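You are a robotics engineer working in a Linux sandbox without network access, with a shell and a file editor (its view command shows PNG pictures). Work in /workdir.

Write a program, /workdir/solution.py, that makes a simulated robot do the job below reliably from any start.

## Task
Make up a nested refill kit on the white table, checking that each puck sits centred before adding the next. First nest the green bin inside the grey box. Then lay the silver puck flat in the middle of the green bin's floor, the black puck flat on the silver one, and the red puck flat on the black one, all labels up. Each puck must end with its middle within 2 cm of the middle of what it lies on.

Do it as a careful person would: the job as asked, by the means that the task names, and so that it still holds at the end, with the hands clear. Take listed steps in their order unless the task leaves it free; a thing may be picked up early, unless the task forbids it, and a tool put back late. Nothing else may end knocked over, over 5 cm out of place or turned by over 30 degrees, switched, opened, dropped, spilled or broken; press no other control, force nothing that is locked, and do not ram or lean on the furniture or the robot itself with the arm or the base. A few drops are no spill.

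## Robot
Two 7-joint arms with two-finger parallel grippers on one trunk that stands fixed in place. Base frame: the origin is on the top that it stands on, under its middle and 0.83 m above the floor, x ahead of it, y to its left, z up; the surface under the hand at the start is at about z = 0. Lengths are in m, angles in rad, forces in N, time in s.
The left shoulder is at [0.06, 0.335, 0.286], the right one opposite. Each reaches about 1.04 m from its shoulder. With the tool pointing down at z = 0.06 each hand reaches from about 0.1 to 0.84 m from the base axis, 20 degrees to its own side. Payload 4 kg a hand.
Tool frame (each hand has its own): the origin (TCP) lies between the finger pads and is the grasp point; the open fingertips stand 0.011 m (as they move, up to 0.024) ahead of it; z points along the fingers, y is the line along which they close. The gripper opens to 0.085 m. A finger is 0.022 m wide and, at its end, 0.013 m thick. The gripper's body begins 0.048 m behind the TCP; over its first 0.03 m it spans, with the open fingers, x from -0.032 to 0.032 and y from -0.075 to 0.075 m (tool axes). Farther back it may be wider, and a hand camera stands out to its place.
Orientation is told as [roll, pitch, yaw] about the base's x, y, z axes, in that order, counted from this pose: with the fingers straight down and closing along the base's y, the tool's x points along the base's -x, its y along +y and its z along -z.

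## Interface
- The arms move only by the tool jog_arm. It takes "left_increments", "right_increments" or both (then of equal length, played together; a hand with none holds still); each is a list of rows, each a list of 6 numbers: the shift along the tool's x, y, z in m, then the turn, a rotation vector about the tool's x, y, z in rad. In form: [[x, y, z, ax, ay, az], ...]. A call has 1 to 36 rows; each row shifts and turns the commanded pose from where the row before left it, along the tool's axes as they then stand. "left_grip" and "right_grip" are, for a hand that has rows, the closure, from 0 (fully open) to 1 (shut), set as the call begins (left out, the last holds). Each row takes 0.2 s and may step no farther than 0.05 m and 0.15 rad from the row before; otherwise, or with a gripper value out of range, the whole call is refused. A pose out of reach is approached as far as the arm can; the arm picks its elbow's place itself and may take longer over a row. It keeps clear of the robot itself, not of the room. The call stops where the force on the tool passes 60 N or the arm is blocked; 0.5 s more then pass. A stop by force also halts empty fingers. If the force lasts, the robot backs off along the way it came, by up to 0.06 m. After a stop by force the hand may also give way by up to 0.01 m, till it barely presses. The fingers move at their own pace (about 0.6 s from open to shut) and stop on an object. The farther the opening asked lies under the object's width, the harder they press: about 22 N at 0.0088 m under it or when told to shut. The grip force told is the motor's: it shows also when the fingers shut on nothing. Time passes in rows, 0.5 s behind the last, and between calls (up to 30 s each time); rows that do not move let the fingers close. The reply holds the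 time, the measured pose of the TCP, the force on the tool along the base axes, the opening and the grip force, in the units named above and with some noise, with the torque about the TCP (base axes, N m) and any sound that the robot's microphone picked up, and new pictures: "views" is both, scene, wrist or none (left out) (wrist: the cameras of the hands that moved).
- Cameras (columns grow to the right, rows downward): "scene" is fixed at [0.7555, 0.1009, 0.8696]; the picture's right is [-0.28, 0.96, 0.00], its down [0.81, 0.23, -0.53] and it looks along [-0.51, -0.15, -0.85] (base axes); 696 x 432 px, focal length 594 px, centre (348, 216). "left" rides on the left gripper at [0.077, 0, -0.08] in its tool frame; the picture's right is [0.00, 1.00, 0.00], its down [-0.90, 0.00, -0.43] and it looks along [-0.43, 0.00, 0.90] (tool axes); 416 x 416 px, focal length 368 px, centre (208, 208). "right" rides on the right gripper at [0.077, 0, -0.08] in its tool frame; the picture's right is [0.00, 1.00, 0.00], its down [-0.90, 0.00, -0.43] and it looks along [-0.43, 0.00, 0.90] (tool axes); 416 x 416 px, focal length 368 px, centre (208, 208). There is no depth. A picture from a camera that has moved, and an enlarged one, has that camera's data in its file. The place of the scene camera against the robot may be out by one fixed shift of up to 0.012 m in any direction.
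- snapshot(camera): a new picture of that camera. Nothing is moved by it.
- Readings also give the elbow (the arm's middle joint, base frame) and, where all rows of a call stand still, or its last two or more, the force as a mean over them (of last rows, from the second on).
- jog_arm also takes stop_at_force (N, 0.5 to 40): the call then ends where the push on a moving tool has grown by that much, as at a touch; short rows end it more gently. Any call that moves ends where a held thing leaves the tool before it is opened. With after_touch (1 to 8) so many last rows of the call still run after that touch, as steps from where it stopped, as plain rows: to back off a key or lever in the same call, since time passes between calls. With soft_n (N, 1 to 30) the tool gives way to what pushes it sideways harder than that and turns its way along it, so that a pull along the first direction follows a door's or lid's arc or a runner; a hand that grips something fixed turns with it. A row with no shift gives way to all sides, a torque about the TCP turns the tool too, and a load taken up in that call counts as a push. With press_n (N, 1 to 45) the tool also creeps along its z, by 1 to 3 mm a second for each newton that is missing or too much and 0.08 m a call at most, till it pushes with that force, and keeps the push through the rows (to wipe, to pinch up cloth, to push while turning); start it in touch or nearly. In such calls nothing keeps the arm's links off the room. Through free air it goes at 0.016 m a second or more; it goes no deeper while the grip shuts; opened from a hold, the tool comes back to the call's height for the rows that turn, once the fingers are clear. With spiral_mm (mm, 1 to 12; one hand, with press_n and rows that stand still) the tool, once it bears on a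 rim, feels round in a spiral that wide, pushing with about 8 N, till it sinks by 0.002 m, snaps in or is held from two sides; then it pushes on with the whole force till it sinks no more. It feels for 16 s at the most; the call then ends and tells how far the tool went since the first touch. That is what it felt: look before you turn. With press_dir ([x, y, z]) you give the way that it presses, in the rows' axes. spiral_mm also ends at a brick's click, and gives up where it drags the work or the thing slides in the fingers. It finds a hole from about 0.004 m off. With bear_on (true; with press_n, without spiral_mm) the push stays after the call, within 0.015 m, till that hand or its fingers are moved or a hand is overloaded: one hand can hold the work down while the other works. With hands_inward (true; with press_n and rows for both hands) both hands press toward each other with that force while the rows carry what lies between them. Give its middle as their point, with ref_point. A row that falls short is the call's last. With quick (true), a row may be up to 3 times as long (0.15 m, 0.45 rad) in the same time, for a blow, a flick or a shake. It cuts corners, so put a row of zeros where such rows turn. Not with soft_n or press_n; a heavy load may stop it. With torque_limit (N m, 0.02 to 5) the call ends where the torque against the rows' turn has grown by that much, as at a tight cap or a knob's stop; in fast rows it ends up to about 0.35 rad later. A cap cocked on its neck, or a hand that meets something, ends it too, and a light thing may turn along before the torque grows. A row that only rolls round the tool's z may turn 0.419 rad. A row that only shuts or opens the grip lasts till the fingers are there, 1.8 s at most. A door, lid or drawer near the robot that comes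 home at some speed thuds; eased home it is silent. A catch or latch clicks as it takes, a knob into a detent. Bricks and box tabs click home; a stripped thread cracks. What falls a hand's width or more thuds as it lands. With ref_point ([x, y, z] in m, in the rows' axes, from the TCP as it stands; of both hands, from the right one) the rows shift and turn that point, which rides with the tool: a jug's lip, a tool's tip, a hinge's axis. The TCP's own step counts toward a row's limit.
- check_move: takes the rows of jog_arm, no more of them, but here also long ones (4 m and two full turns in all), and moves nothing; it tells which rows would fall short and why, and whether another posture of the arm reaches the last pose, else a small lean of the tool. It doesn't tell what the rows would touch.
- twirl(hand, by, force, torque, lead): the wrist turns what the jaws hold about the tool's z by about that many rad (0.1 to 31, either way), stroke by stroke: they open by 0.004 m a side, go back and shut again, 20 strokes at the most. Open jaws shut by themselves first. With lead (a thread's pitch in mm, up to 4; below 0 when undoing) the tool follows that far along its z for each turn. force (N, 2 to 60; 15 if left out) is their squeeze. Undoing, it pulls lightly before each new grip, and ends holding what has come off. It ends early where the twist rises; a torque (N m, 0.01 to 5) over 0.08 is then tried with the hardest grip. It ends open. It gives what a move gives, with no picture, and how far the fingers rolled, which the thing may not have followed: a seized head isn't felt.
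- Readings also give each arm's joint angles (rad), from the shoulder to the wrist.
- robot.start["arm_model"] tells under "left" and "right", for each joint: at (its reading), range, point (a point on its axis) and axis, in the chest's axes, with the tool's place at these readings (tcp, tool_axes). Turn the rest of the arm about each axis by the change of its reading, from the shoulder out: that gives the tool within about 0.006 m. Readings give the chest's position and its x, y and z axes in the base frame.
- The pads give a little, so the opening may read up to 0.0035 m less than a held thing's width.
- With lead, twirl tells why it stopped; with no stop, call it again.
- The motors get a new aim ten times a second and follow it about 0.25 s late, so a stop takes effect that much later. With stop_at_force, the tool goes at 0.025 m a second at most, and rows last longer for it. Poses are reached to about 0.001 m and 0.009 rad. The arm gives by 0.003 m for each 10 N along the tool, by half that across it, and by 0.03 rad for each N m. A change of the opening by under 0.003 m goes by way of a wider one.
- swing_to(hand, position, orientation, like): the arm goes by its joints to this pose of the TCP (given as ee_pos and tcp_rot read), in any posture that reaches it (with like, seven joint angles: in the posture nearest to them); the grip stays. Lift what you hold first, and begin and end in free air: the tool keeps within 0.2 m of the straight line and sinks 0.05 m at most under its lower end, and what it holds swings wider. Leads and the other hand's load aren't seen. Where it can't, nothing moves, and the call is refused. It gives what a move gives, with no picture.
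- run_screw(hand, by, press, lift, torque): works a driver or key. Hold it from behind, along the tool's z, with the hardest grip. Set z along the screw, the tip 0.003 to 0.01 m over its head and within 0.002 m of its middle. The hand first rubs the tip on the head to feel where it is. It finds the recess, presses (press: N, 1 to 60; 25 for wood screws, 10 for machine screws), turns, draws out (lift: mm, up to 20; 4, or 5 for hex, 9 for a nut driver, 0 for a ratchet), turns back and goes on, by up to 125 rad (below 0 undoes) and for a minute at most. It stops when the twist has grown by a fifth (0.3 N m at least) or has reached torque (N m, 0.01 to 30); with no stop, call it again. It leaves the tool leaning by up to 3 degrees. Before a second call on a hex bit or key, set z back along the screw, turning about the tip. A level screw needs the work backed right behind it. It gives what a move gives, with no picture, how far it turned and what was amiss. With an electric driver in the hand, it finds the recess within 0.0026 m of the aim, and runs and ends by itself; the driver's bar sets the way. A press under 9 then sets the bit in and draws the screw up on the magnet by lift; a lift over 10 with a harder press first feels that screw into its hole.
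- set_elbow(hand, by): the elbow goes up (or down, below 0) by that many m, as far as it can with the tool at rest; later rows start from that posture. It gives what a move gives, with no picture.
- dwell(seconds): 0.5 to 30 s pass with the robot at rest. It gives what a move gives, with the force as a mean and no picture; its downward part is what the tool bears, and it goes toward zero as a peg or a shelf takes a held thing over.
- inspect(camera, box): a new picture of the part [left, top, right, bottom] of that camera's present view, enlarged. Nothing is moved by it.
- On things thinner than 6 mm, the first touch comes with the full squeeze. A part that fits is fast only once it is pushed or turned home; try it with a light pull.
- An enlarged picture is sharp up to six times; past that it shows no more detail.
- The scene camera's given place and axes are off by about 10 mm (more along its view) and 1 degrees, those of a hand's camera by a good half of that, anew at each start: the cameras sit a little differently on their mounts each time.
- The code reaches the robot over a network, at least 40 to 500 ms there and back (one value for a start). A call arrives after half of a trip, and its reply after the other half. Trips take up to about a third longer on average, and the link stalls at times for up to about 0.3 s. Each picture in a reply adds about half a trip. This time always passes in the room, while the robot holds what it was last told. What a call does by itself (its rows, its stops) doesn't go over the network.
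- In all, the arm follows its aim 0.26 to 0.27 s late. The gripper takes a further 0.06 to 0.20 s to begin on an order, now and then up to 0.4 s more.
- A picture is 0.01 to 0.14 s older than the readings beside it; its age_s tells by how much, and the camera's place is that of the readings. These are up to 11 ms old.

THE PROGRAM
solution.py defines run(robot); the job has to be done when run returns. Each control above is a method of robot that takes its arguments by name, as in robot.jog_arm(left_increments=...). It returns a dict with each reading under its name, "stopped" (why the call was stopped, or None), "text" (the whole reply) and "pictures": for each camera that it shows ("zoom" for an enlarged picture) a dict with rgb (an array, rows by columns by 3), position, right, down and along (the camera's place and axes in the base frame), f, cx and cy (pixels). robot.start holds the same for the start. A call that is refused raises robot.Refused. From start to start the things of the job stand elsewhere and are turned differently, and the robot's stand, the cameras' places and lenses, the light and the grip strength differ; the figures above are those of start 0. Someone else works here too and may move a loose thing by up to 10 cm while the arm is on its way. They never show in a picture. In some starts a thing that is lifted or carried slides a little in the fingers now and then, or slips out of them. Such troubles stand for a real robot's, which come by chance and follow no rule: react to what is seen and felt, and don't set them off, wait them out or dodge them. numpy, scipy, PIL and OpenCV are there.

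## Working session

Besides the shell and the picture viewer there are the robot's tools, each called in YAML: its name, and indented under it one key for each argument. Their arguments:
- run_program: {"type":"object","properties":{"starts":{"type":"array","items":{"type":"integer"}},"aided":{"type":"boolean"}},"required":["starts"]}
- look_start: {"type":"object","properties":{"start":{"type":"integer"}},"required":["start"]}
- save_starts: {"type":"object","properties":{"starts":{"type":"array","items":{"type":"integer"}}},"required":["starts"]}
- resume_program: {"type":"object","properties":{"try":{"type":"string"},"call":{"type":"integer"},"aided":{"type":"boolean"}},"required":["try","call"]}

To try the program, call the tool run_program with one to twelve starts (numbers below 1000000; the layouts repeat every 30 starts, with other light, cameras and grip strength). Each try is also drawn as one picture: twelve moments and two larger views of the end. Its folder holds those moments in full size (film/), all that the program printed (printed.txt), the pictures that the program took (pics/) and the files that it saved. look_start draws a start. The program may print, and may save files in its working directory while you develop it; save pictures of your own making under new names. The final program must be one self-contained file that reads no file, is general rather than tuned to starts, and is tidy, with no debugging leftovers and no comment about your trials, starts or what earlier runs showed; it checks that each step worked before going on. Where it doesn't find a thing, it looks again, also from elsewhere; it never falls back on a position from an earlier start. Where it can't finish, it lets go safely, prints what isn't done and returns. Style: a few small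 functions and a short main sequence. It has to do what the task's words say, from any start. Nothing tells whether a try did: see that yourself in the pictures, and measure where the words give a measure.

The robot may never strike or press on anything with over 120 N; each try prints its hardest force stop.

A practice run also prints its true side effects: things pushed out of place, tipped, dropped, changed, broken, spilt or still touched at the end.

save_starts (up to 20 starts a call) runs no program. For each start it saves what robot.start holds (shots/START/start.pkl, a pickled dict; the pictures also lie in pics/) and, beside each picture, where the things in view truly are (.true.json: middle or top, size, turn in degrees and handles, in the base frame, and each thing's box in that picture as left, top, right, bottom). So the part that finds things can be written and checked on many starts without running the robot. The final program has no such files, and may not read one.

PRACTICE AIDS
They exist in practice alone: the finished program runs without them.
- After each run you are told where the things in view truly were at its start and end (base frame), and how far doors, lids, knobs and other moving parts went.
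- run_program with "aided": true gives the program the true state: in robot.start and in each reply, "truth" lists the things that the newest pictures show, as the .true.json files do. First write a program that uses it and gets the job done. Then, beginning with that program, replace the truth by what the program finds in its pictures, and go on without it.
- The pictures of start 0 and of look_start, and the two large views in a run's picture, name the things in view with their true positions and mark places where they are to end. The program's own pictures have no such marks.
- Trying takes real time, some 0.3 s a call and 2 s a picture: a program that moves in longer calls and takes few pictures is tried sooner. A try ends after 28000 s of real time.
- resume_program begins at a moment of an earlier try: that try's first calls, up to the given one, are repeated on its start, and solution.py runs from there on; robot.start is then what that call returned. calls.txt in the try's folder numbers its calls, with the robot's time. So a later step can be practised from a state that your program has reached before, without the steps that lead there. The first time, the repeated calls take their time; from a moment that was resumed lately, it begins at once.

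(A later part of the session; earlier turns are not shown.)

View /workdir/dev/chk181b.png

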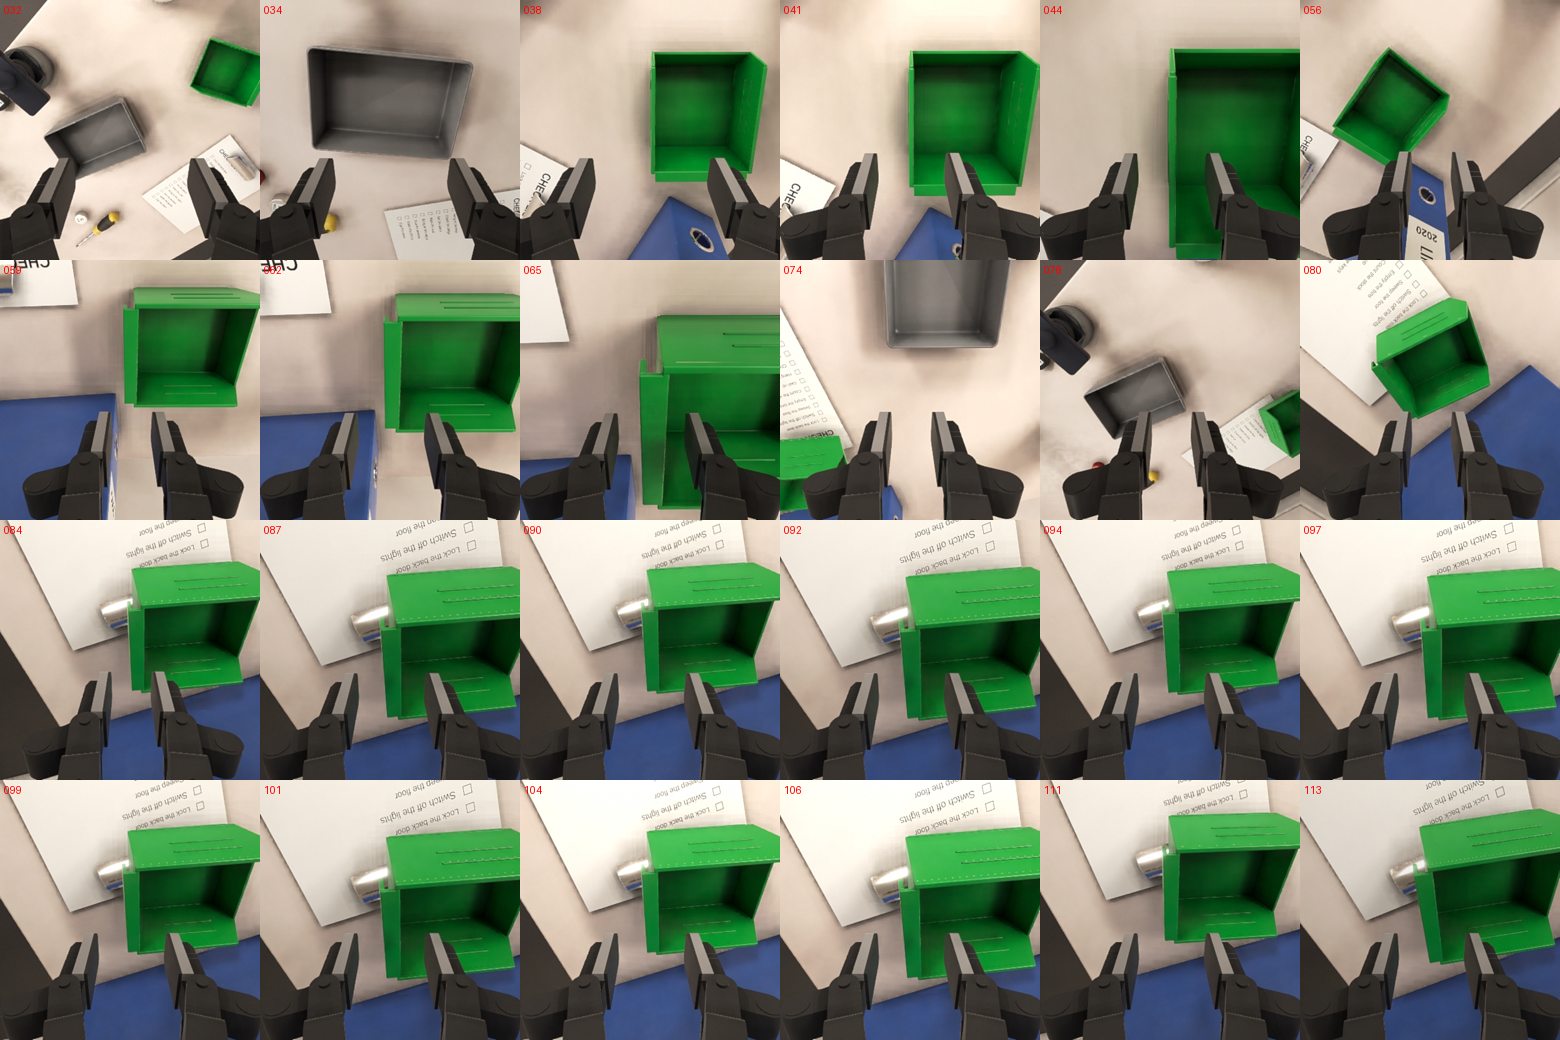

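run_program:
  starts: [192,193,194,195,196,197,198,199,200,201,202,203]

```text
start 192: the program ran to its end; ended at 74 s after 24 calls; force stops 0; side effects: none; picture: runs/028_start192/film.png
truly, at the start (base frame, m): parts bin middle [0.217, 0.437, 0.036], turned -115.0 degrees; spare box top [0.266, 0.032, 0.004], turned -9.0 degrees; puck middle [0.348, -0.202, 0.01], turned 119.0 degrees; first green parts bin top [0.217, 0.438, 0.003], turned -115.0 degrees; puck middle [0.104, -0.065, 0.01], turned -42.0 degrees; puck middle [0.215, -0.394, 0.01], turned 114.0 degrees; ring binder middle [0.5, 0.4, 0.159], turned -90.0 degrees; clipboard middle [0.56, 0.142, 0.009], turned 0.0 degrees; cross screwdriver middle [0.46, -0.208, 0.015], turned -84.0 degrees; parts box middle [0.266, 0.032, 0.03], turned -9.0 degrees
truly, at the end (base frame, m): parts bin middle [0.217, 0.437, 0.036], turned -115.0 degrees; first green parts bin top [0.217, 0.438, 0.003], turned -115.0 degrees; puck middle [0.104, -0.065, 0.01], turned -42.0 degrees; ring binder middle [0.5, 0.4, 0.159], turned -90.0 degrees; parts box middle [0.266, 0.032, 0.03], turned -9.0 degrees
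Trouble: the bin cannot be taken as planned
Trouble: there is no clear way for the right hand
Trouble: there is no clear way for the right hand
Trouble: there is no clear way for the right hand
Trouble: there is no clear way for the right hand
Trouble: there is no clear way for the right hand
Trouble: there is no clear way for the right hand
Trouble: there is no clear way for the right hand
NOT DONE: the bin does not sit on the box.
NOT DONE: the silver does not sit on the bin.
NOT DONE: the black does not sit on the silver.
NOT DONE: the red does not sit on the black.

start 193: the program ran to its end; ended at 264 s after 89 calls; force stops 0; side effects: none; picture: runs/028_start193/film.png
truly, at the start (base frame, m): parts bin middle [0.218, 0.331, 0.036], turned 30.0 degrees; spare box top [0.327, -0.001, 0.004], turned -158.0 degrees; puck middle [0.294, -0.18, 0.01], turned 118.0 degrees; first green parts bin top [0.218, 0.331, 0.003], turned 30.0 degrees; puck middle [0.109, -0.089, 0.01], turned 96.0 degrees; puck middle [0.209, -0.202, 0.01], turned -157.0 degrees; ring binder middle [0.55, 0.5, 0.159], turned -90.0 degrees; cross screwdriver middle [0.51, -0.208, 0.015], turned -84.0 degrees; parts box middle [0.327, -0.001, 0.03], turned -158.0 degrees; hex key set middle [0.55, -0.4, 0.014], turned -100.0 degrees; clipboard middle [0.61, 0.142, 0.009], turned 0.0 degrees
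truly, at the end (base frame, m): parts bin middle [0.329, -0.004, 0.04], turned -69.0 degrees; spare box top [0.327, -0.001, 0.004], turned -158.0 degrees; puck middle [0.329, 0.006, 0.017], turned 73.0 degrees; first green parts bin top [0.329, -0.003, 0.007], turned -69.0 degrees; puck middle [0.333, 0.002, 0.035], turned 4.0 degrees; puck middle [0.334, 0.003, 0.054], turned -117.0 degrees; spray bottle trigger middle [0.47, -0.583, 0.225], turned to -0.0 degrees (shut 0.0, open 20.0)
truly, parts that move: spray bottle trigger turns from 0 (shut) to 20 (open) degrees: -0 at the start, -0 to -0 on the way, -0 at the end
The bin sits on the box, 5 mm off its middle.
The silver sits on the bin, 6 mm off its middle.
The black sits on the silver, 5 mm off its middle.
The red sits on the black, 1 mm off its middle.

start 194: the program ran to its end; ended at 250 s after 93 calls; force stops 0; side effects: none; picture: runs/028_start194/film.png
truly, at the start (base frame, m): parts bin middle [0.244, 0.406, 0.036], turned -164.0 degrees; spare box top [0.376, 0.19, 0.004], turned 50.0 degrees; puck middle [0.421, 0.01, 0.01], turned -58.0 degrees; first green parts bin top [0.245, 0.406, 0.003], turned -164.0 degrees; puck middle [0.088, 0.074, 0.01], turned 54.0 degrees; puck middle [0.301, -0.121, 0.01], turned 11.0 degrees; ring binder middle [0.55, 0.5, 0.159], turned -90.0 degrees; cross screwdriver middle [0.51, -0.098, 0.015], turned -84.0 degrees; parts box middle [0.376, 0.19, 0.03], turned 50.0 degrees
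truly, at the end (base frame, m): parts bin middle [0.372, 0.194, 0.04], turned 140.0 degrees; spare box top [0.376, 0.19, 0.004], turned 50.0 degrees; puck middle [0.377, 0.186, 0.017], turned -84.0 degrees; first green parts bin top [0.372, 0.194, 0.007], turned 140.0 degrees; puck middle [0.379, 0.19, 0.035], turned 52.0 degrees; puck middle [0.378, 0.194, 0.054], turned 80.0 degrees; spray bottle trigger middle [0.47, -0.583, 0.225], turned to -0.0 degrees (shut 0.0, open 20.0)
truly, parts that move: spray bottle trigger turns from 0 (shut) to 20 (open) degrees: -0 at the start, -0 to -0 on the way, -0 at the end
The bin sits on the box, 1 mm off its middle.
The silver sits on the bin, 2 mm off its middle.
The black sits on the silver, 3 mm off its middle.
The red sits on the black, 0 mm off its middle.

start 195: the program ran to its end; ended at 271 s after 108 calls; force stops 0; side effects: none; picture: runs/028_start195/film.png
truly, at the start (base frame, m): parts bin middle [0.328, 0.326, 0.036], turned -26.0 degrees; spare box top [0.167, 0.098, 0.004], turned 177.0 degrees; puck middle [0.408, -0.089, 0.01], turned 136.0 degrees; first green parts bin top [0.327, 0.326, 0.003], turned -26.0 degrees; puck middle [0.261, -0.129, 0.01], turned 48.0 degrees; puck middle [0.291, -0.363, 0.01], turned -123.0 degrees; ring binder middle [0.55, 0.5, 0.159], turned -90.0 degrees; cross screwdriver middle [0.56, -0.15, 0.015], turned -84.0 degrees; clipboard middle [0.66, 0.2, 0.009], turned 0.0 degrees; hex key set middle [0.55, -0.4, 0.014], turned -100.0 degrees
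truly, at the end (base frame, m): parts bin middle [0.17, 0.097, 0.04], turned -93.0 degrees; puck middle [0.174, 0.102, 0.036], turned 122.0 degrees; puck middle [0.173, 0.104, 0.054], turned 36.0 degrees; spray bottle trigger middle [0.47, -0.583, 0.225], turned to -0.0 degrees (shut 0.0, open 20.0)
truly, parts that move: spray bottle trigger turns from 0 (shut) to 20 (open) degrees: -0 at the start, -0 to -0 on the way, -0 at the end
Trouble: the bin is not in the fingers
The bin sits on the box, 6 mm off its middle.
The silver sits on the bin, 2 mm off its middle.
The black sits on the silver, 2 mm off its middle.
The red sits on the black, 3 mm off its middle.

start 196: the program ran to its end; ended at 259 s after 98 calls; force stops 0; side effects: none; picture: runs/028_start196/film.png
truly, at the start (base frame, m): parts bin middle [0.313, 0.241, 0.036], turned -30.0 degrees; spare box top [0.141, 0.146, 0.004], turned 0.0 degrees; puck middle [0.417, -0.094, 0.01], turned 129.0 degrees; first green parts bin top [0.313, 0.241, 0.003], turned -30.0 degrees; puck middle [0.139, -0.001, 0.01], turned 178.0 degrees; puck middle [0.176, -0.28, 0.01], turned -82.0 degrees; ring binder middle [0.55, 0.4, 0.159], turned -90.0 degrees; cross screwdriver middle [0.51, -0.172, 0.015], turned -84.0 degrees; clipboard middle [0.61, 0.178, 0.009], turned 0.0 degrees; parts box middle [0.141, 0.146, 0.03], turned 0.0 degrees
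truly, at the end (base frame, m): parts bin middle [0.144, 0.146, 0.04], turned -91.0 degrees; spare box top [0.141, 0.146, 0.004], turned 0.0 degrees; puck middle [0.144, 0.155, 0.017], turned 156.0 degrees; first green parts bin top [0.144, 0.147, 0.007], turned -91.0 degrees; puck middle [0.145, 0.156, 0.036], turned -118.0 degrees; puck middle [0.144, 0.157, 0.054], turned -126.0 degrees
The bin sits on the box, 4 mm off its middle.
The silver sits on the bin, 10 mm off its middle.
The black sits on the silver, 1 mm off its middle.
The red sits on the black, 1 mm off its middle.

start 197: the program ran to its end; ended at 239 s after 89 calls; force stops 0; side effects: none; picture: runs/028_start197/film.png
truly, at the start (base frame, m): parts bin middle [0.249, 0.352, 0.036], turned -76.0 degrees; spare box top [0.249, -0.103, 0.004], turned 166.0 degrees; puck middle [0.382, -0.011, 0.01], turned -16.0 degrees; puck middle [0.109, -0.038, 0.01], turned 179.0 degrees; puck middle [0.246, -0.367, 0.01], turned 118.0 degrees; clipboard middle [0.56, 0.266, 0.009], turned 0.0 degrees; cross screwdriver middle [0.46, -0.084, 0.015], turned -84.0 degrees; ring binder middle [0.5, 0.5, 0.159], turned -90.0 degrees; parts box middle [0.249, -0.103, 0.03], turned 166.0 degrees; hex key set middle [0.5, -0.4, 0.014], turned -100.0 degrees; spray bottle trigger middle [0.42, -0.583, 0.225], turned to -0.0 degrees (shut 0.0, open 20.0)
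truly, at the end (base frame, m): parts bin middle [0.253, -0.1, 0.04], turned 75.0 degrees; spare box top [0.249, -0.103, 0.004], turned 166.0 degrees; puck middle [0.251, -0.107, 0.017], turned -24.0 degrees; first green parts bin top [0.253, -0.101, 0.007], turned 75.0 degrees; puck middle [0.25, -0.108, 0.036], turned 135.0 degrees; puck middle [0.25, -0.11, 0.054], turned 97.0 degrees; spray bottle trigger middle [0.42, -0.583, 0.225], turned to -0.0 degrees (shut 0.0, open 20.0); ring binder middle [0.5, 0.5, 0.159], turned -90.0 degrees
truly, parts that move: spray bottle trigger turns from 0 (shut) to 20 (open) degrees: -0 at the start, -0 to -0 on the way, -0 at the end
The bin sits on the box, 3 mm off its middle.
The silver sits on the bin, 7 mm off its middle.
The black sits on the silver, 1 mm off its middle.
The red sits on the black, 3 mm off its middle.

start 198: the program ran to its end; ended at 241 s after 98 calls; force stops 0; side effects: none; picture: runs/028_start198/film.png
truly, at the start (base frame, m): parts bin middle [0.28, 0.433, 0.036], turned -35.0 degrees; puck middle [0.4, -0.084, 0.01], turned 27.0 degrees; first green parts bin top [0.279, 0.434, 0.003], turned -35.0 degrees; puck middle [0.107, 0.003, 0.01], turned 125.0 degrees; puck middle [0.358, -0.394, 0.01], turned 60.0 degrees; ring binder middle [0.55, 0.4, 0.159], turned -90.0 degrees; cross screwdriver middle [0.51, -0.19, 0.015], turned -84.0 degrees; parts box middle [0.322, 0.088, 0.03], turned -76.0 degrees; clipboard middle [0.61, 0.16, 0.009], turned 0.0 degrees
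truly, at the end (base frame, m): parts bin middle [0.321, 0.089, 0.04], turned 14.0 degrees; spare box top [0.322, 0.088, 0.004], turned -76.0 degrees; puck middle [0.312, 0.085, 0.017], turned 19.0 degrees; first green parts bin top [0.32, 0.089, 0.007], turned 14.0 degrees; puck middle [0.312, 0.086, 0.036], turned 68.0 degrees
truly, parts that move: spray bottle trigger turns from 0 (shut) to 20 (open) degrees: -0 at the start, -0 to -0 on the way, -0 at the end
Trouble: stopped in row 7 (left hand): the held thing left the tool; the commanded pose is now the measured one
The bin sits on the box, 1 mm off its middle.
The silver sits on the bin, 10 mm off its middle.
The black sits on the silver, 1 mm off its middle.
The red sits on the black, 1 mm off its middle.

start 199: the program ran to its end; ended at 236 s after 87 calls; force stops 0; side effects: none; picture: runs/028_start199/film.png
truly, at the start (base frame, m): parts bin middle [0.246, 0.39, 0.036], turned 115.0 degrees; spare box top [0.283, 0.096, 0.004], turned -131.0 degrees; puck middle [0.325, -0.258, 0.01], turned 81.0 degrees; puck middle [0.205, -0.065, 0.01], turned 111.0 degrees; puck middle [0.297, -0.324, 0.01], turned -76.0 degrees; cross screwdriver middle [0.51, -0.122, 0.015], turned -84.0 degrees; ring binder middle [0.55, 0.45, 0.159], turned -90.0 degrees; parts box middle [0.283, 0.096, 0.03], turned -131.0 degrees; clipboard middle [0.61, 0.228, 0.009], turned 0.0 degrees; hex key set middle [0.55, -0.45, 0.014], turned -100.0 degrees
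truly, at the end (base frame, m): parts bin middle [0.288, 0.099, 0.04], turned -41.0 degrees; spare box top [0.283, 0.096, 0.004], turned -131.0 degrees; puck middle [0.28, 0.103, 0.017], turned 76.0 degrees; first green parts bin top [0.288, 0.099, 0.007], turned -41.0 degrees; puck middle [0.282, 0.103, 0.036], turned 166.0 degrees; puck middle [0.281, 0.104, 0.054], turned -16.0 degrees; spray bottle trigger middle [0.47, -0.633, 0.225], turned to -0.0 degrees (shut 0.0, open 20.0)
truly, parts that move: spray bottle trigger turns from 0 (shut) to 20 (open) degrees: -0 at the start, -0 to -0 on the way, -0 at the end
The bin sits on the box, 5 mm off its middle.
The silver sits on the bin, 9 mm off its middle.
The black sits on the silver, 2 mm off its middle.
The red sits on the black, 2 mm off its middle.

start 200: the program ran to its end; ended at 257 s after 103 calls; force stops 0; side effects: none; picture: runs/028_start200/film.png
truly, at the start (base frame, m): parts bin middle [0.193, 0.276, 0.036], turned 75.0 degrees; spare box top [0.382, 0.07, 0.004], turned -93.0 degrees; puck middle [0.351, -0.126, 0.01], turned 112.0 degrees; puck middle [0.182, -0.164, 0.01], turned -86.0 degrees; puck middle [0.289, -0.474, 0.01], turned -146.0 degrees; parts box middle [0.382, 0.07, 0.03], turned -93.0 degrees; cross screwdriver middle [0.51, -0.205, 0.015], turned -84.0 degrees; ring binder middle [0.55, 0.4, 0.159], turned -90.0 degrees; clipboard middle [0.61, 0.145, 0.009], turned 0.0 degrees
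truly, at the end (base frame, m): parts bin middle [0.39, 0.071, 0.04], turned -5.0 degrees; spare box top [0.382, 0.07, 0.004], turned -93.0 degrees; puck middle [0.381, 0.071, 0.017], turned 111.0 degrees; first green parts bin top [0.389, 0.072, 0.007], turned -5.0 degrees; puck middle [0.377, 0.072, 0.036], turned -19.0 degrees; puck middle [0.378, 0.072, 0.054], turned -174.0 degrees
truly, parts that move: spray bottle trigger turns from 0 (shut) to 20 (open) degrees: -0 at the start, -0 to -0 on the way, -0 at the end
Trouble: the silver is not in the fingers
The bin sits on the box, 6 mm off its middle.
The silver sits on the bin, 6 mm off its middle.
The black sits on the silver, 3 mm off its middle.
The red sits on the black, 1 mm off its middle.

start 201: the program ran to its end; ended at 228 s after 98 calls; force stops 0; side effects: none; picture: runs/028_start201/film.png
truly, at the start (base frame, m): parts bin middle [0.288, 0.27, 0.036], turned 170.0 degrees; spare box top [0.174, -0.002, 0.004], turned -92.0 degrees; puck middle [0.438, -0.092, 0.01], turned 35.0 degrees; first green parts bin top [0.288, 0.27, 0.003], turned 170.0 degrees; puck middle [0.343, 0.075, 0.01], turned 95.0 degrees; puck middle [0.37, -0.2, 0.01], turned 42.0 degrees; ring binder middle [0.55, 0.45, 0.159], turned -90.0 degrees; clipboard middle [0.653, 0.15, 0.009], turned 0.0 degrees; cross screwdriver middle [0.553, -0.2, 0.015], turned -84.0 degrees; parts box middle [0.174, -0.002, 0.03], turned -92.0 degrees
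truly, at the end (base frame, m): parts bin middle [0.178, 0.0, 0.04], turned 178.0 degrees; spare box top [0.174, -0.002, 0.004], turned -92.0 degrees; puck middle [0.186, -0.008, 0.017], turned 105.0 degrees; first green parts bin top [0.179, 0.0, 0.007], turned 178.0 degrees; puck middle [0.186, -0.007, 0.036], turned 146.0 degrees; puck middle [0.185, -0.007, 0.054], turned 61.0 degrees
Trouble: the bin is not in the fingers
The bin sits on the box, 9 mm off its middle.
The silver sits on the bin, 9 mm off its middle.
The black sits on the silver, 1 mm off its middle.
The red sits on the black, 1 mm off its middle.

start 202: the program ran to its end; ended at 238 s after 101 calls; force stops 0; side effects: none; picture: runs/028_start202/film.png
truly, at the start (base frame, m): parts bin middle [0.277, 0.306, 0.036], turned 26.0 degrees; spare box top [0.293, 0.012, 0.004], turned -79.0 degrees; puck middle [0.419, -0.169, 0.01], turned -146.0 degrees; puck middle [0.175, -0.112, 0.01], turned -12.0 degrees; puck middle [0.338, -0.208, 0.01], turned -31.0 degrees; ring binder middle [0.55, 0.45, 0.159], turned -90.0 degrees; cross screwdriver middle [0.559, -0.2, 0.015], turned -84.0 degrees; parts box middle [0.293, 0.012, 0.03], turned -79.0 degrees; clipboard middle [0.659, 0.15, 0.009], turned 0.0 degrees
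truly, at the end (base frame, m): parts bin middle [0.291, 0.013, 0.04], turned 10.0 degrees; spare box top [0.293, 0.012, 0.004], turned -79.0 degrees; puck middle [0.282, 0.009, 0.017], turned -125.0 degrees; first green parts bin top [0.291, 0.013, 0.007], turned 10.0 degrees; puck middle [0.278, 0.014, 0.035], turned -16.0 degrees; puck middle [0.281, 0.011, 0.054], turned -81.0 degrees; spray bottle trigger middle [0.47, -0.633, 0.225], turned to -0.0 degrees (shut 0.0, open 20.0)
truly, parts that move: spray bottle trigger turns from 0 (shut) to 20 (open) degrees: -0 at the start, -0 to -0 on the way, -0 at the end
Trouble: the bin is not in the fingers
The bin sits on the box, 7 mm off its middle.
The silver sits on the bin, 10 mm off its middle.
The black sits on the silver, 3 mm off its middle.
The red sits on the black, 5 mm off its middle.

start 203: the program ran to its end; ended at 250 s after 91 calls; force stops 0; side effects: none; picture: runs/028_start203/film.png
truly, at the start (base frame, m): parts bin middle [0.301, 0.335, 0.036], turned 0.0 degrees; spare box top [0.169, 0.065, 0.004], turned -153.0 degrees; puck middle [0.403, -0.207, 0.01], turned -147.0 degrees; puck middle [0.294, -0.393, 0.01], turned -134.0 degrees; puck middle [0.385, -0.416, 0.01], turned 52.0 degrees; ring binder middle [0.55, 0.4, 0.159], turned -90.0 degrees; cross screwdriver middle [0.51, -0.195, 0.015], turned -84.0 degrees; clipboard middle [0.61, 0.155, 0.009], turned 0.0 degrees; parts box middle [0.169, 0.065, 0.03], turned -153.0 degrees
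truly, at the end (base frame, m): parts bin middle [0.173, 0.062, 0.04], turned -63.0 degrees; spare box top [0.169, 0.065, 0.004], turned -153.0 degrees; first green parts bin top [0.173, 0.063, 0.007], turned -63.0 degrees; puck middle [0.166, 0.069, 0.036], turned -79.0 degrees; puck middle [0.164, 0.068, 0.054], turned 86.0 degrees
The bin sits on the box, 2 mm off its middle.
The silver sits on the bin, 8 mm off its middle.
The black sits on the silver, 3 mm off its middle.
The red sits on the black, 2 mm off its middle.
```

View /workdir/runs/028_start192/film.png

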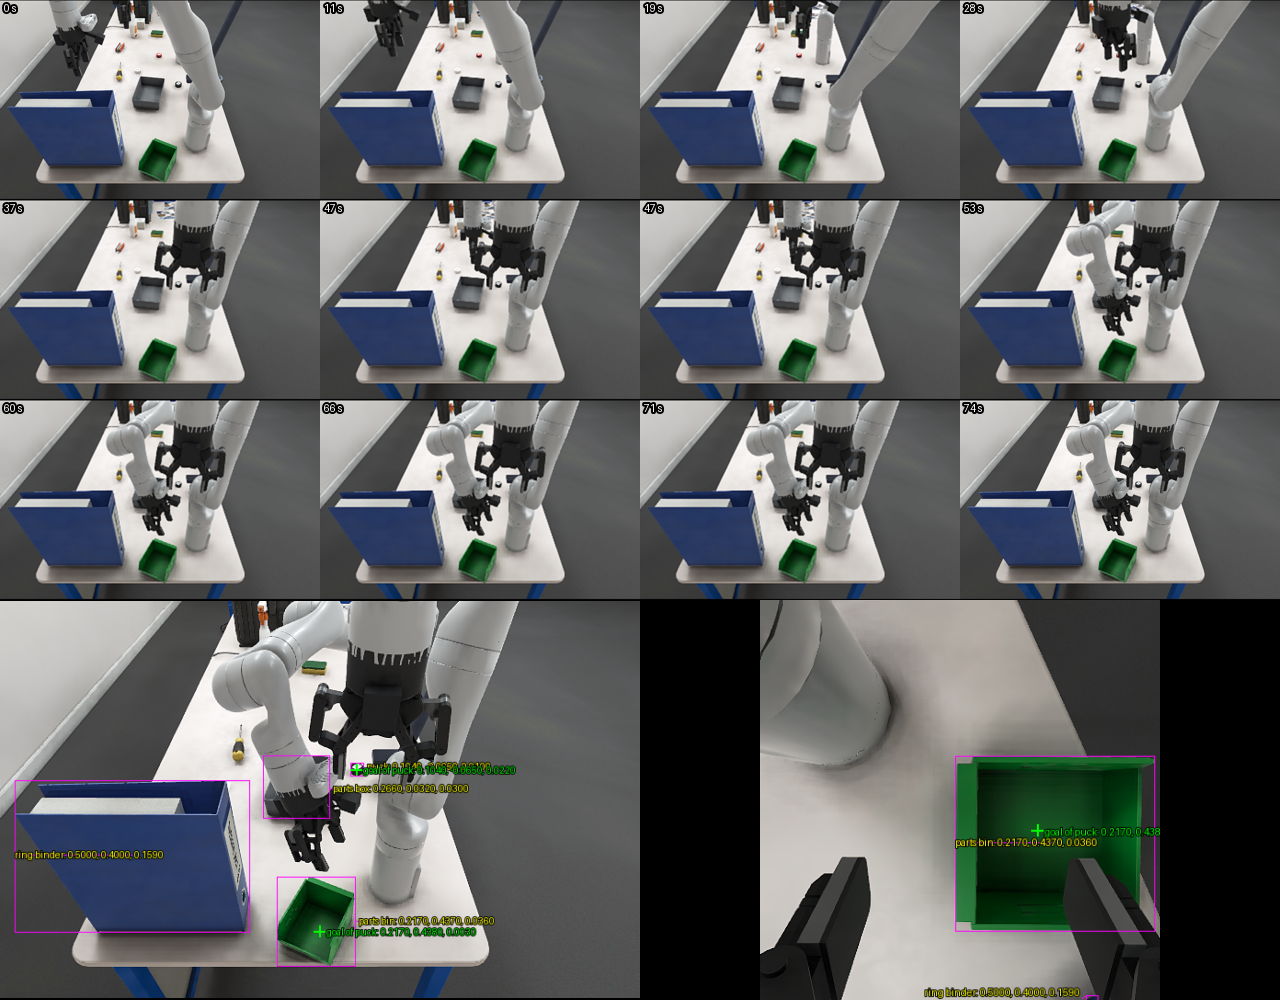

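View /workdir/runs/028_start198/film.png

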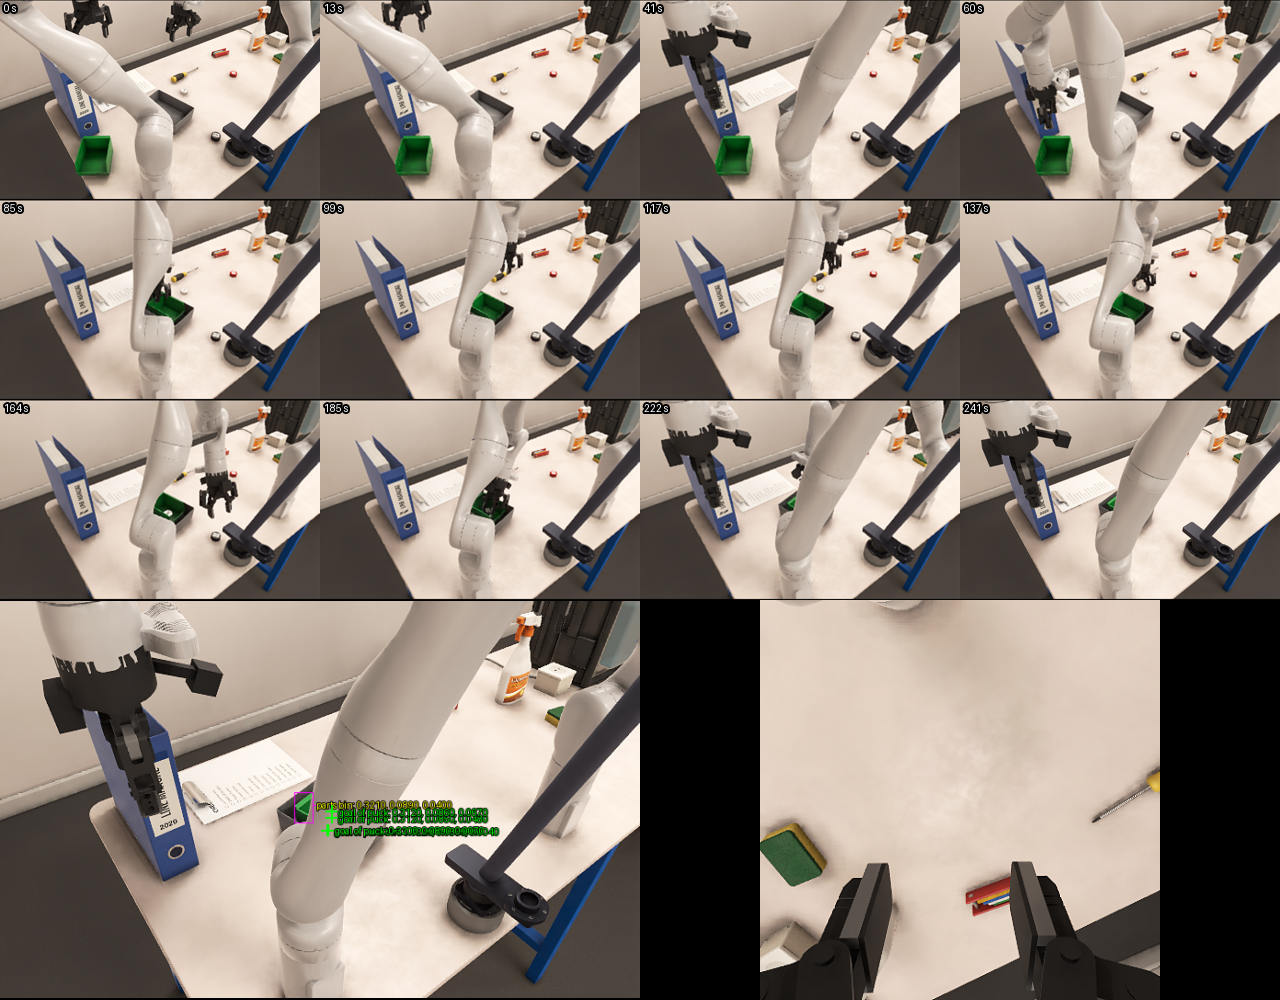

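```bash
cd /workdir; cat runs/028_start192/calls.txt; cat src/a_base.py src/b_arm.py
```

```text
1 1.2 s jog_arm
2 2.2 s jog_arm
3 4.4 s swing_to
4 4.5 s snapshot
5 11.3 s swing_to
6 11.4 s snapshot
7 18.7 s swing_to
8 18.8 s snapshot
9 28.0 s swing_to
10 28.0 s snapshot
11 37.1 s swing_to
12 37.2 s snapshot
13 46.5 s jog_arm
14 47.9 s set_elbow
15 48.0 s snapshot
16 53.3 s jog_arm
17 53.4 s snapshot
18 57.2 s dwell
19 60.0 s dwell
20 62.7 s dwell
21 65.5 s dwell
22 68.3 s dwell
23 71.1 s dwell
24 73.8 s dwell
"""Nest the green bin in the grey box, then stack the silver, black and red pucks in the bin.

Poses are 4x4 matrices in the base frame; most functions take whole arrays of them.
"""
from collections import Counter, namedtuple
from itertools import dropwhile, product

import cv2
import numpy as np
from scipy import ndimage, special
from scipy.spatial import ConvexHull
from scipy.spatial.transform import Rotation

PUCKS = ("silver", "black", "red")
BASES = {"bin": "box", "silver": "bin", "black": "silver", "red": "black"}  # what goes on what, in this order
THINGS = ("binder", "box", *BASES)  # the tall blue binder is only to be kept clear of
PUCK_R, PUCK_H = 0.019, 0.019
BOX_FLOOR, BIN_FLOOR, BIN_H = 0.004, 0.003, 0.072
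IN_BIN = 0.055  # a puck this near the bin's middle is in it
STACK_SHIFT = 0.009  # toward the bin's low front, so that the knuckles clear its back wall
OPEN = 0.085
TURNS = np.radians(np.arange(0, 360, 12))
LEANS = np.arange(-32, 33, 8)
MAP_STEP = 0.005
HIGH = 0.40  # above everything on the table
LOW = 0.07  # the last look is taken from this far above a grasp
TOUCH, RUB = 4, 2.5  # N
CLEAR_MOVE = 0.01  # more than a sighting from a poor place is off
MOST_STEPS = 80
PATIENCE = 6  # how often the same trouble may come
DOWN = np.diag([-1.0, 1, -1, 1])  # the tool's axes at orientation [0, 0, 0]

# The TCP's height when passing, how far the thing may sag in the fingers, and the grip's widths before, on and off it.
Handling = namedtuple("Handling", "hover sag openings held release")
HANDLING = {"bin": Handling(0.18, 0.03, (0.04,), (0.0005, 0.02), 0.024)}
HANDLING.update(dict.fromkeys(PUCKS, Handling(0.15, 0.012, (0.066, 0.052, 0.046), (0.015, 0.044), 0.045)))


class Trouble(Exception):
    """A step did not work out."""


# ---------------------------------------------------------------- geometry

def pose(x=0.0, y=0.0, z=0.0, yaw=0.0, pitch=0.0):
    x, y, z, yaw, pitch = np.broadcast_arrays(x, y, z, yaw, pitch)
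    out = np.tile(np.eye(4), x.shape + (1, 1))
    turn = Rotation.from_euler("ZY", np.stack([yaw.ravel(), pitch.ravel()], -1))
    out[..., :3, :3] = turn.as_matrix().reshape(x.shape + (3, 3))
    out[..., :3, 3] = np.stack([x, y, z], -1)
    return out


NOWHERE = pose(9, 9, -1)


def grid(*ranges):
    """Poses for all combinations of x, y, z, yaw and pitch."""
    return pose(*np.meshgrid(*ranges, indexing="ij")).reshape(-1, 4, 4)


def block(xs, ys, zs):
    """Points for all combinations of x, y and z."""
    return np.array(list(product(xs, ys, zs)))


def place(frames, points):
    """Points given in these frames, in the base frame."""
    return points @ np.swapaxes(frames[..., :3, :3], -1, -2) + frames[..., None, :3, 3]


def raised(frames, by):
    return pose(z=by) @ frames


def step(a, b):
    """Shift and rotation vector from pose a to pose b, in a's axes."""
    change = np.linalg.inv(a) @ b
    return np.r_[change[:3, 3], Rotation.from_matrix(change[:3, :3]).as_rotvec()]


def gap(a, b):
    """Level distance between poses."""
    return np.linalg.norm(a[..., :2, 3] - b[..., :2, 3], axis=-1)


def unlike(a, b):
    """A distance between poses that counts their turn too."""
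    change = (a - b)[..., :3, :]
    return np.linalg.norm(change[..., 3], axis=-1) + 0.04 * np.linalg.norm(change[..., :3], axis=(-1, -2))


def heading(frame):
    return np.arctan2(frame[1, 0], frame[0, 0])


def label_up(frame):
    """1 for a puck that lies label up, 0 on its edge, -1 label down."""
    return round(frame[2, 2])


def line(a, b, stride=0.03, turn=0.13):
    """Poses along the straight way from a to b, without a itself."""
    whole = step(a, b)
    count = int(max(np.linalg.norm(whole[:3]) / stride, np.linalg.norm(whole[3:]) / turn)) + 1
    parts = np.arange(1, count + 1)[:, None] / count * whole
    out = np.tile(np.eye(4), (count, 1, 1))
    out[:, :3, :3], out[:, :3, 3] = Rotation.from_rotvec(parts[:, 3:]).as_matrix(), parts[:, :3]
    return a @ out


# ---------------------------------------------------------------- arms

class Arm:
    """One arm: its kinematics, its newest readings and the pose that it was last told."""

    def __init__(self, robot, name):
        model, chest = robot.start["arm_model"][name], np.array(robot.start["chest position"])
        self.robot, self.name, self.side = robot, name, 1 if name == "left" else -1
        self.zero, self.limits = np.array(model["at"]), np.array(model["range"])
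        self.points, self.axes = model["point"] + chest, np.array(model["axis"])
        self.axes /= np.linalg.norm(self.axes, axis=1, keepdims=True)
        self.twists = np.zeros((7, 4, 4))
        self.twists[:, :3, :3] = np.cross(np.eye(3), self.axes[:, None])
        self.twists[:, :3, 3] = np.cross(self.points, self.axes)
        self.tool = pose(*(model["tcp"] + chest))
        self.tool[:3, :3] = np.transpose(model["tool_axes"])
        self.base = pose(*self.points[0, :2])
        self.bearings, self.rest = ((-1.9, 1.9), 1.0) if name == "left" else ((-0.5, 1.9), -0.2)
        self.read(robot.start)
        self.aim = self.at

    def read(self, reply):
        self.at = pose(*reply[self.name + "_ee_pos"])
        self.at[:3, :3] = Rotation.from_euler("xyz", reply[self.name + "_tcp_rot"]).as_matrix() @ DOWN[:3, :3]
        self.joints = np.array(reply[self.name + "_joint angles"])
        self.width = reply[self.name + "_width"]

    def forward(self, joints):
        """Tool poses, and the point and axis of each joint, for rows of joint angles."""
        frames, points, axes = np.tile(np.eye(4), (len(joints), 1, 1)), [], []
        for twist, point, axis, angle in zip(self.twists, self.points, self.axes, (joints - self.zero).T):
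            points.append(frames[:, :3, :3] @ point + frames[:, :3, 3])
            axes.append(frames[:, :3, :3] @ axis)
            angle = angle[:, None, None]
            frames = frames @ (np.eye(4) + np.sin(angle) * twist + (1 - np.cos(angle)) * (twist @ twist))
        return frames @ self.tool, np.stack(points, 1), np.stack(axes, 1)

    def inverse(self, tools):
        """Elbow-up joint angles for tool poses, and their room to the limits (below 0: out of reach)."""
        wrist = tools[:, :3, 3] - 0.31 * tools[:, :3, 2] - self.points[0]
        joints = np.tile([0, 0.4, 0, 1.7, 0, 1.0, 0], (len(tools), 1))
        joints[:, 0] = np.arctan2(wrist[:, 1], wrist[:, 0]) * np.sign(self.axes[0, 2])
        for count in range(20):
            now, points, axes = self.forward(joints)
            turn = Rotation.from_matrix(tools[:, :3, :3] @ now[:, :3, :3].transpose(0, 2, 1)).as_rotvec()
            error = np.c_[tools[:, :3, 3] - now[:, :3, 3], turn]
            if count == 0:
                joints[:, 6] = np.sum(turn * axes[:, 6], 1)
                continue
            rates = np.concatenate([np.cross(axes, now[:, None, :3, 3] - points), axes], 2)
            rates[:, 2] = 0
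            damped = rates.transpose(0, 2, 1) @ rates + 1e-4 * np.eye(6)
            change = (rates @ np.linalg.solve(damped, error[..., None]))[..., 0]
            joints += change / np.maximum(1, np.abs(change).max(1, keepdims=True) / 0.4)
        joints = (joints + np.pi) % (2 * np.pi) - np.pi
        spare = np.array([[0.3, 0.1, 0, 0.3, 1.4, 0.1, 0.2], [0.3, 0.1, 0, 0.07, 1.4, 0.1, 0.2]])
        room = np.minimum(joints - self.limits[:, 0] - spare[0], self.limits[:, 1] - spare[1] - joints).min(1)
        return joints, np.where(np.abs(error).max(1) < 1e-3, room, -1)

    def jog(self, path, width=None, touch=None):
        """Follow a path of poses; with touch, up to a push of so many N. Tells whether that push came."""
        options = {} if width is None else {self.name + "_grip": float(1 - width / OPEN)}
        if touch:
            options["stop_at_force"] = touch
        for first in range(0, len(path), 36):
            part = np.concatenate([self.aim[None], path[first:first + 36]])
            rows = [step(a, b).tolist() for a, b in zip(part, part[1:])]
            reply = self.robot.jog_arm(**{self.name + "_increments": rows}, **options)
            self.read(reply)
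            self.aim = part[-1]
            miss = np.abs(step(self.at, self.aim))
            if reply["stopped"] or miss[:3].max() > 0.008 or miss[3:].max() > 0.04:
                self.aim = self.at
                if touch and "as much as was asked" in (reply["stopped"] or ""):
                    return True
                raise Trouble(reply["stopped"] or f"the {self.name} hand fell short")
        return False

    def move(self, goal, touch=None, stride=0.03):
        return self.jog(line(self.aim, goal, stride), touch=touch)

    def rub(self, shift, force):
        """Go slowly by this level shift while pressing down."""
        axes = self.aim[:3, :3]
        rows = [[0.0] * 6] * 6 + [[*(np.r_[shift, 0] @ axes / 30).tolist(), 0, 0, 0]] * 30
        down = (-axes[2]).tolist()
        self.read(self.robot.jog_arm(**{self.name + "_increments": rows}, press_n=force, press_dir=down))
        self.aim = self.at

    def grip(self, width):
        try:
            self.jog(self.aim[None], width)
        except Trouble:  # the news of a slip can cut the first call short
            self.jog(self.aim[None], width)

    def lift_elbow(self):
        if abs(self.joints[2]) > 0.5:
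            self.read(self.robot.set_elbow(hand=self.name, by=0.2))

    def swing(self, goal):
        """Go by the joints into the elbow-up posture at this pose."""
        angles = Rotation.from_matrix((goal @ DOWN)[:3, :3]).as_euler("xyz")
        try:
            reply = self.robot.swing_to(hand=self.name, position=goal[:3, 3].tolist(), orientation=angles.tolist(),
                                        like=self.inverse(goal[None])[0][0].tolist())
        except self.robot.Refused as refusal:
            raise Trouble(str(refusal)) from refusal
        self.read(reply)
        self.aim = self.at if reply["stopped"] else goal
        if reply["stopped"]:
            raise Trouble(reply["stopped"])
```

```bash
cd /workdir; cat src/c_clear.py
```

```text
# ---------------------------------------------------------------- clearance

Solid = namedtuple("Solid", "frame half radius")  # a box with these half sizes, grown round its z by the radius

WALLS = {  # middle and half sizes, in the thing's own frame
    "box": [((s * 0.0665, 0, 0.03), (0.0035, 0.1, 0.03)) for s in (-1, 1)]
    + [((0, s * 0.0965, 0.03), (0.07, 0.0035, 0.03)) for s in (-1, 1)],
    "bin": [((-0.002, s * 0.0498, 0.036), (0.058, 0.0015, 0.036)) for s in (-1, 1)]
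    + [((0.054, 0, 0.036), (0.0013, 0.05, 0.035)), ((0.059, 0, 0.063), (0.0063, 0.05, 0.008)),
       ((-0.058, 0, 0.018), (0.007, 0.05, 0.018))],
    "binder": [((0, 0, 0.165), (0.155, 0.051, 0.165))],
}


def rod(a, b, radius):
    a, along = np.array(a), np.subtract(b, a)
    frame = pose(*(a + along / 2), np.arctan2(along[1], along[0]), np.arctan2(np.hypot(*along[:2]), along[2]))
    return Solid(frame, (0, 0, np.linalg.norm(along) / 2), radius)


MAST = [rod((0, 0, 0), (0, 0, 0.09), 0.054), rod((0, 0, 0.1), (-0.2, 0, 1.0), 0.026),
        Solid(pose(-0.022, 0, 0.1), (0.094, 0.025, 0.022), 0.005)]


def solids_of(name, frame):
    if name in PUCKS:
        return [Solid(frame, (0, 0, PUCK_H / 2), PUCK_R)]
    return [Solid(frame @ pose(*middle), half, 0) for middle, half in WALLS[name]]


def tip_reach(width):
    """How far the fingertips stand ahead of the TCP at this opening."""
    return np.sqrt(0.0575 ** 2 - (width / 2 - 0.0057) ** 2) - 0.0333


def hand_balls(width):
    """Balls (x, y, z, radius in the tool frame) that cover the fingers, the hand and its cameras."""
    finger = [(0.0065, 0.004), (0.0065, 0.012), (0.0075, 0.022), (0.008, 0.032),
              (0.016, 0.041), (0.023, 0.042), (0.029, 0.042)]
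    balls = [(x, s * (width / 2 + out), tip_reach(width) - up, 0.0065)
             for s in (-1, 1) for out, up in finger for x in ((-0.005, 0.005) if up < 0.03 else (-0.008, 0.008))]
    balls += [(0, s * y, z, r) for s in (-1, 1)
              for y, z, r in ((0.062, -0.064, 0.014), (0.06, -0.085, 0.016), (0.035, -0.07, 0.022))]
    balls += [(0, 0, z, 0.046) for z in np.linspace(-0.105, -0.31, 6)]
    balls += [(-0.042, 0, -0.092, 0.022), (0.077, 0, -0.097, 0.022)]
    balls += [(0.06, s * 0.025, -0.15, 0.03) for s in (1, -1)]
    return np.array(balls)


def load_balls(name, grasp):
    """Balls that cover a thing held with this grasp (the tool's pose in the thing's frame)."""
    points, radius = np.zeros((1, 3)), PUCK_R
    if name == "bin":
        points, radius = block(np.linspace(-0.055, 0.055, 5), np.linspace(-0.04, 0.04, 4), (0.012, 0.06)), 0.012
    return np.c_[place(np.linalg.inv(grasp), points), np.full(len(points), radius)]


def distance(solid, points):
    """How far points lie outside the solid."""
    local = (points - solid.frame[:3, 3]) @ solid.frame[:3, :3]
    x, y, z = np.moveaxis(np.maximum(np.abs(local) - solid.half, 0), -1, 0)
    return np.hypot(np.maximum(np.hypot(x, y) - solid.radius, 0), z)


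def clearances(arm, joints, balls, solids):
    """For each row of joint angles, the room between the arm and each solid, its own foot and the table."""
    tools, points, _ = arm.forward(joints)
    share, elbow = np.linspace(0, 1, 6)[:, None], points[:, None, 3]
    links = [elbow + share * part * (points[:, None, end] - elbow) for end, part in ((5, 0.9), (1, 0.5))]
    hand = place(tools, balls[:, :3])
    centres, radii = np.concatenate([hand, *links], 1), np.r_[balls[:, 3], np.full(12, 0.05)]
    rooms = [distance(solid, centres) - radii for solid in solids]
    rooms.append(distance(rod(arm.base[:3, 3], arm.points[1], 0.062), hand) - balls[:, 3])
    rooms.append((hand[..., 2] - balls[:, 3] - 0.005)[:, balls[:, 2] < -0.05])
    return np.stack([room.min(1) for room in rooms], 1)


def column_cost(arm, tools, width, solids, top):
    """Joint angles at these tool poses, and the cost of going straight down to each from the height top."""
    shape, tools = tools.shape[:-2], tools.reshape(-1, 4, 4)
    joints, cost = np.zeros((len(tools), 7)), np.zeros(len(tools))
    between_fingers = [(0, s * 0.3 * width, 0, 0.009) for s in (-1, 1)]
    balls = np.r_[hand_balls(width), between_fingers]
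    for share in (0, 1, 0.12, 0.25, 0.4, 0.6):
        alive = np.flatnonzero(np.isfinite(cost))
        if len(alive):
            angles, spare = arm.inverse(raised(tools[alive], share * np.maximum(top - tools[alive, 2, 3], 0)))
            if share == 0:
                joints[alive] = angles
            rooms = np.c_[clearances(arm, angles, balls, solids), 0.08 * spare + 0.005 * np.sign(spare)]
            good = (rooms.min(1) > 0) & (np.abs(angles - joints[alive]).max(1) < 1.5)
            cost[alive] = np.where(good, np.maximum(cost[alive], np.exp(-rooms / 0.008).sum(1)), np.inf)
    return joints.reshape(shape + (7,)), cost.reshape(shape)


def route(arm, start, goal, balls, solids):
    """A clear path between tool poses: straight up, across by the joints, straight down. None if there is none."""
    best, best_cost, share = None, np.inf, 0.5 - 0.5 * np.cos(np.linspace(0, np.pi, 25))[:, None]
    for height in (0.15, 0.21, 0.3, HIGH, HIGH + 0.07):
        ends = np.array([raised(end, max(0, height - end[2, 3])) for end in (start, goal)])
        (first, last), spare = arm.inverse(ends)
        for lead in (1, 0.4, 2.5) if spare.min() > -0.06 else ():
            joints = first + share ** np.r_[lead, np.ones(5), lead] * (last - first)
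            rooms = clearances(arm, joints, balls, solids)
            cost = np.exp(-rooms / 0.025).sum(1).max() + height + 0.1 * (lead != 1)
            if cost < best_cost and np.all(rooms > np.minimum(rooms[0] - 0.001, 0)):
                best, best_cost = np.array([start, *arm.forward(joints)[0][:-1], ends[1], goal]), cost
    return best


def paced(corners):
    """Poses along a path through these corners, as far apart as a row may step, and closer at its ends."""
    fine = np.concatenate([corners[:1], *(line(a, b, 0.003, 0.01) for a, b in zip(corners, corners[1:]))])
    steps = np.array([step(a, b) for a, b in zip(fine, fine[1:])])
    done = np.cumsum(np.max(np.linalg.norm(steps.reshape(-1, 2, 3), axis=2) / (0.044, 0.132), 1))
    marks = np.linspace(0, done[-1], int(done[-1]) + 2)
    marks = np.r_[marks[1] / 3, marks[1:-1], marks[-1] - marks[1] / 3, marks[-1]]
    return fine[1:][np.searchsorted(done, marks)]
```

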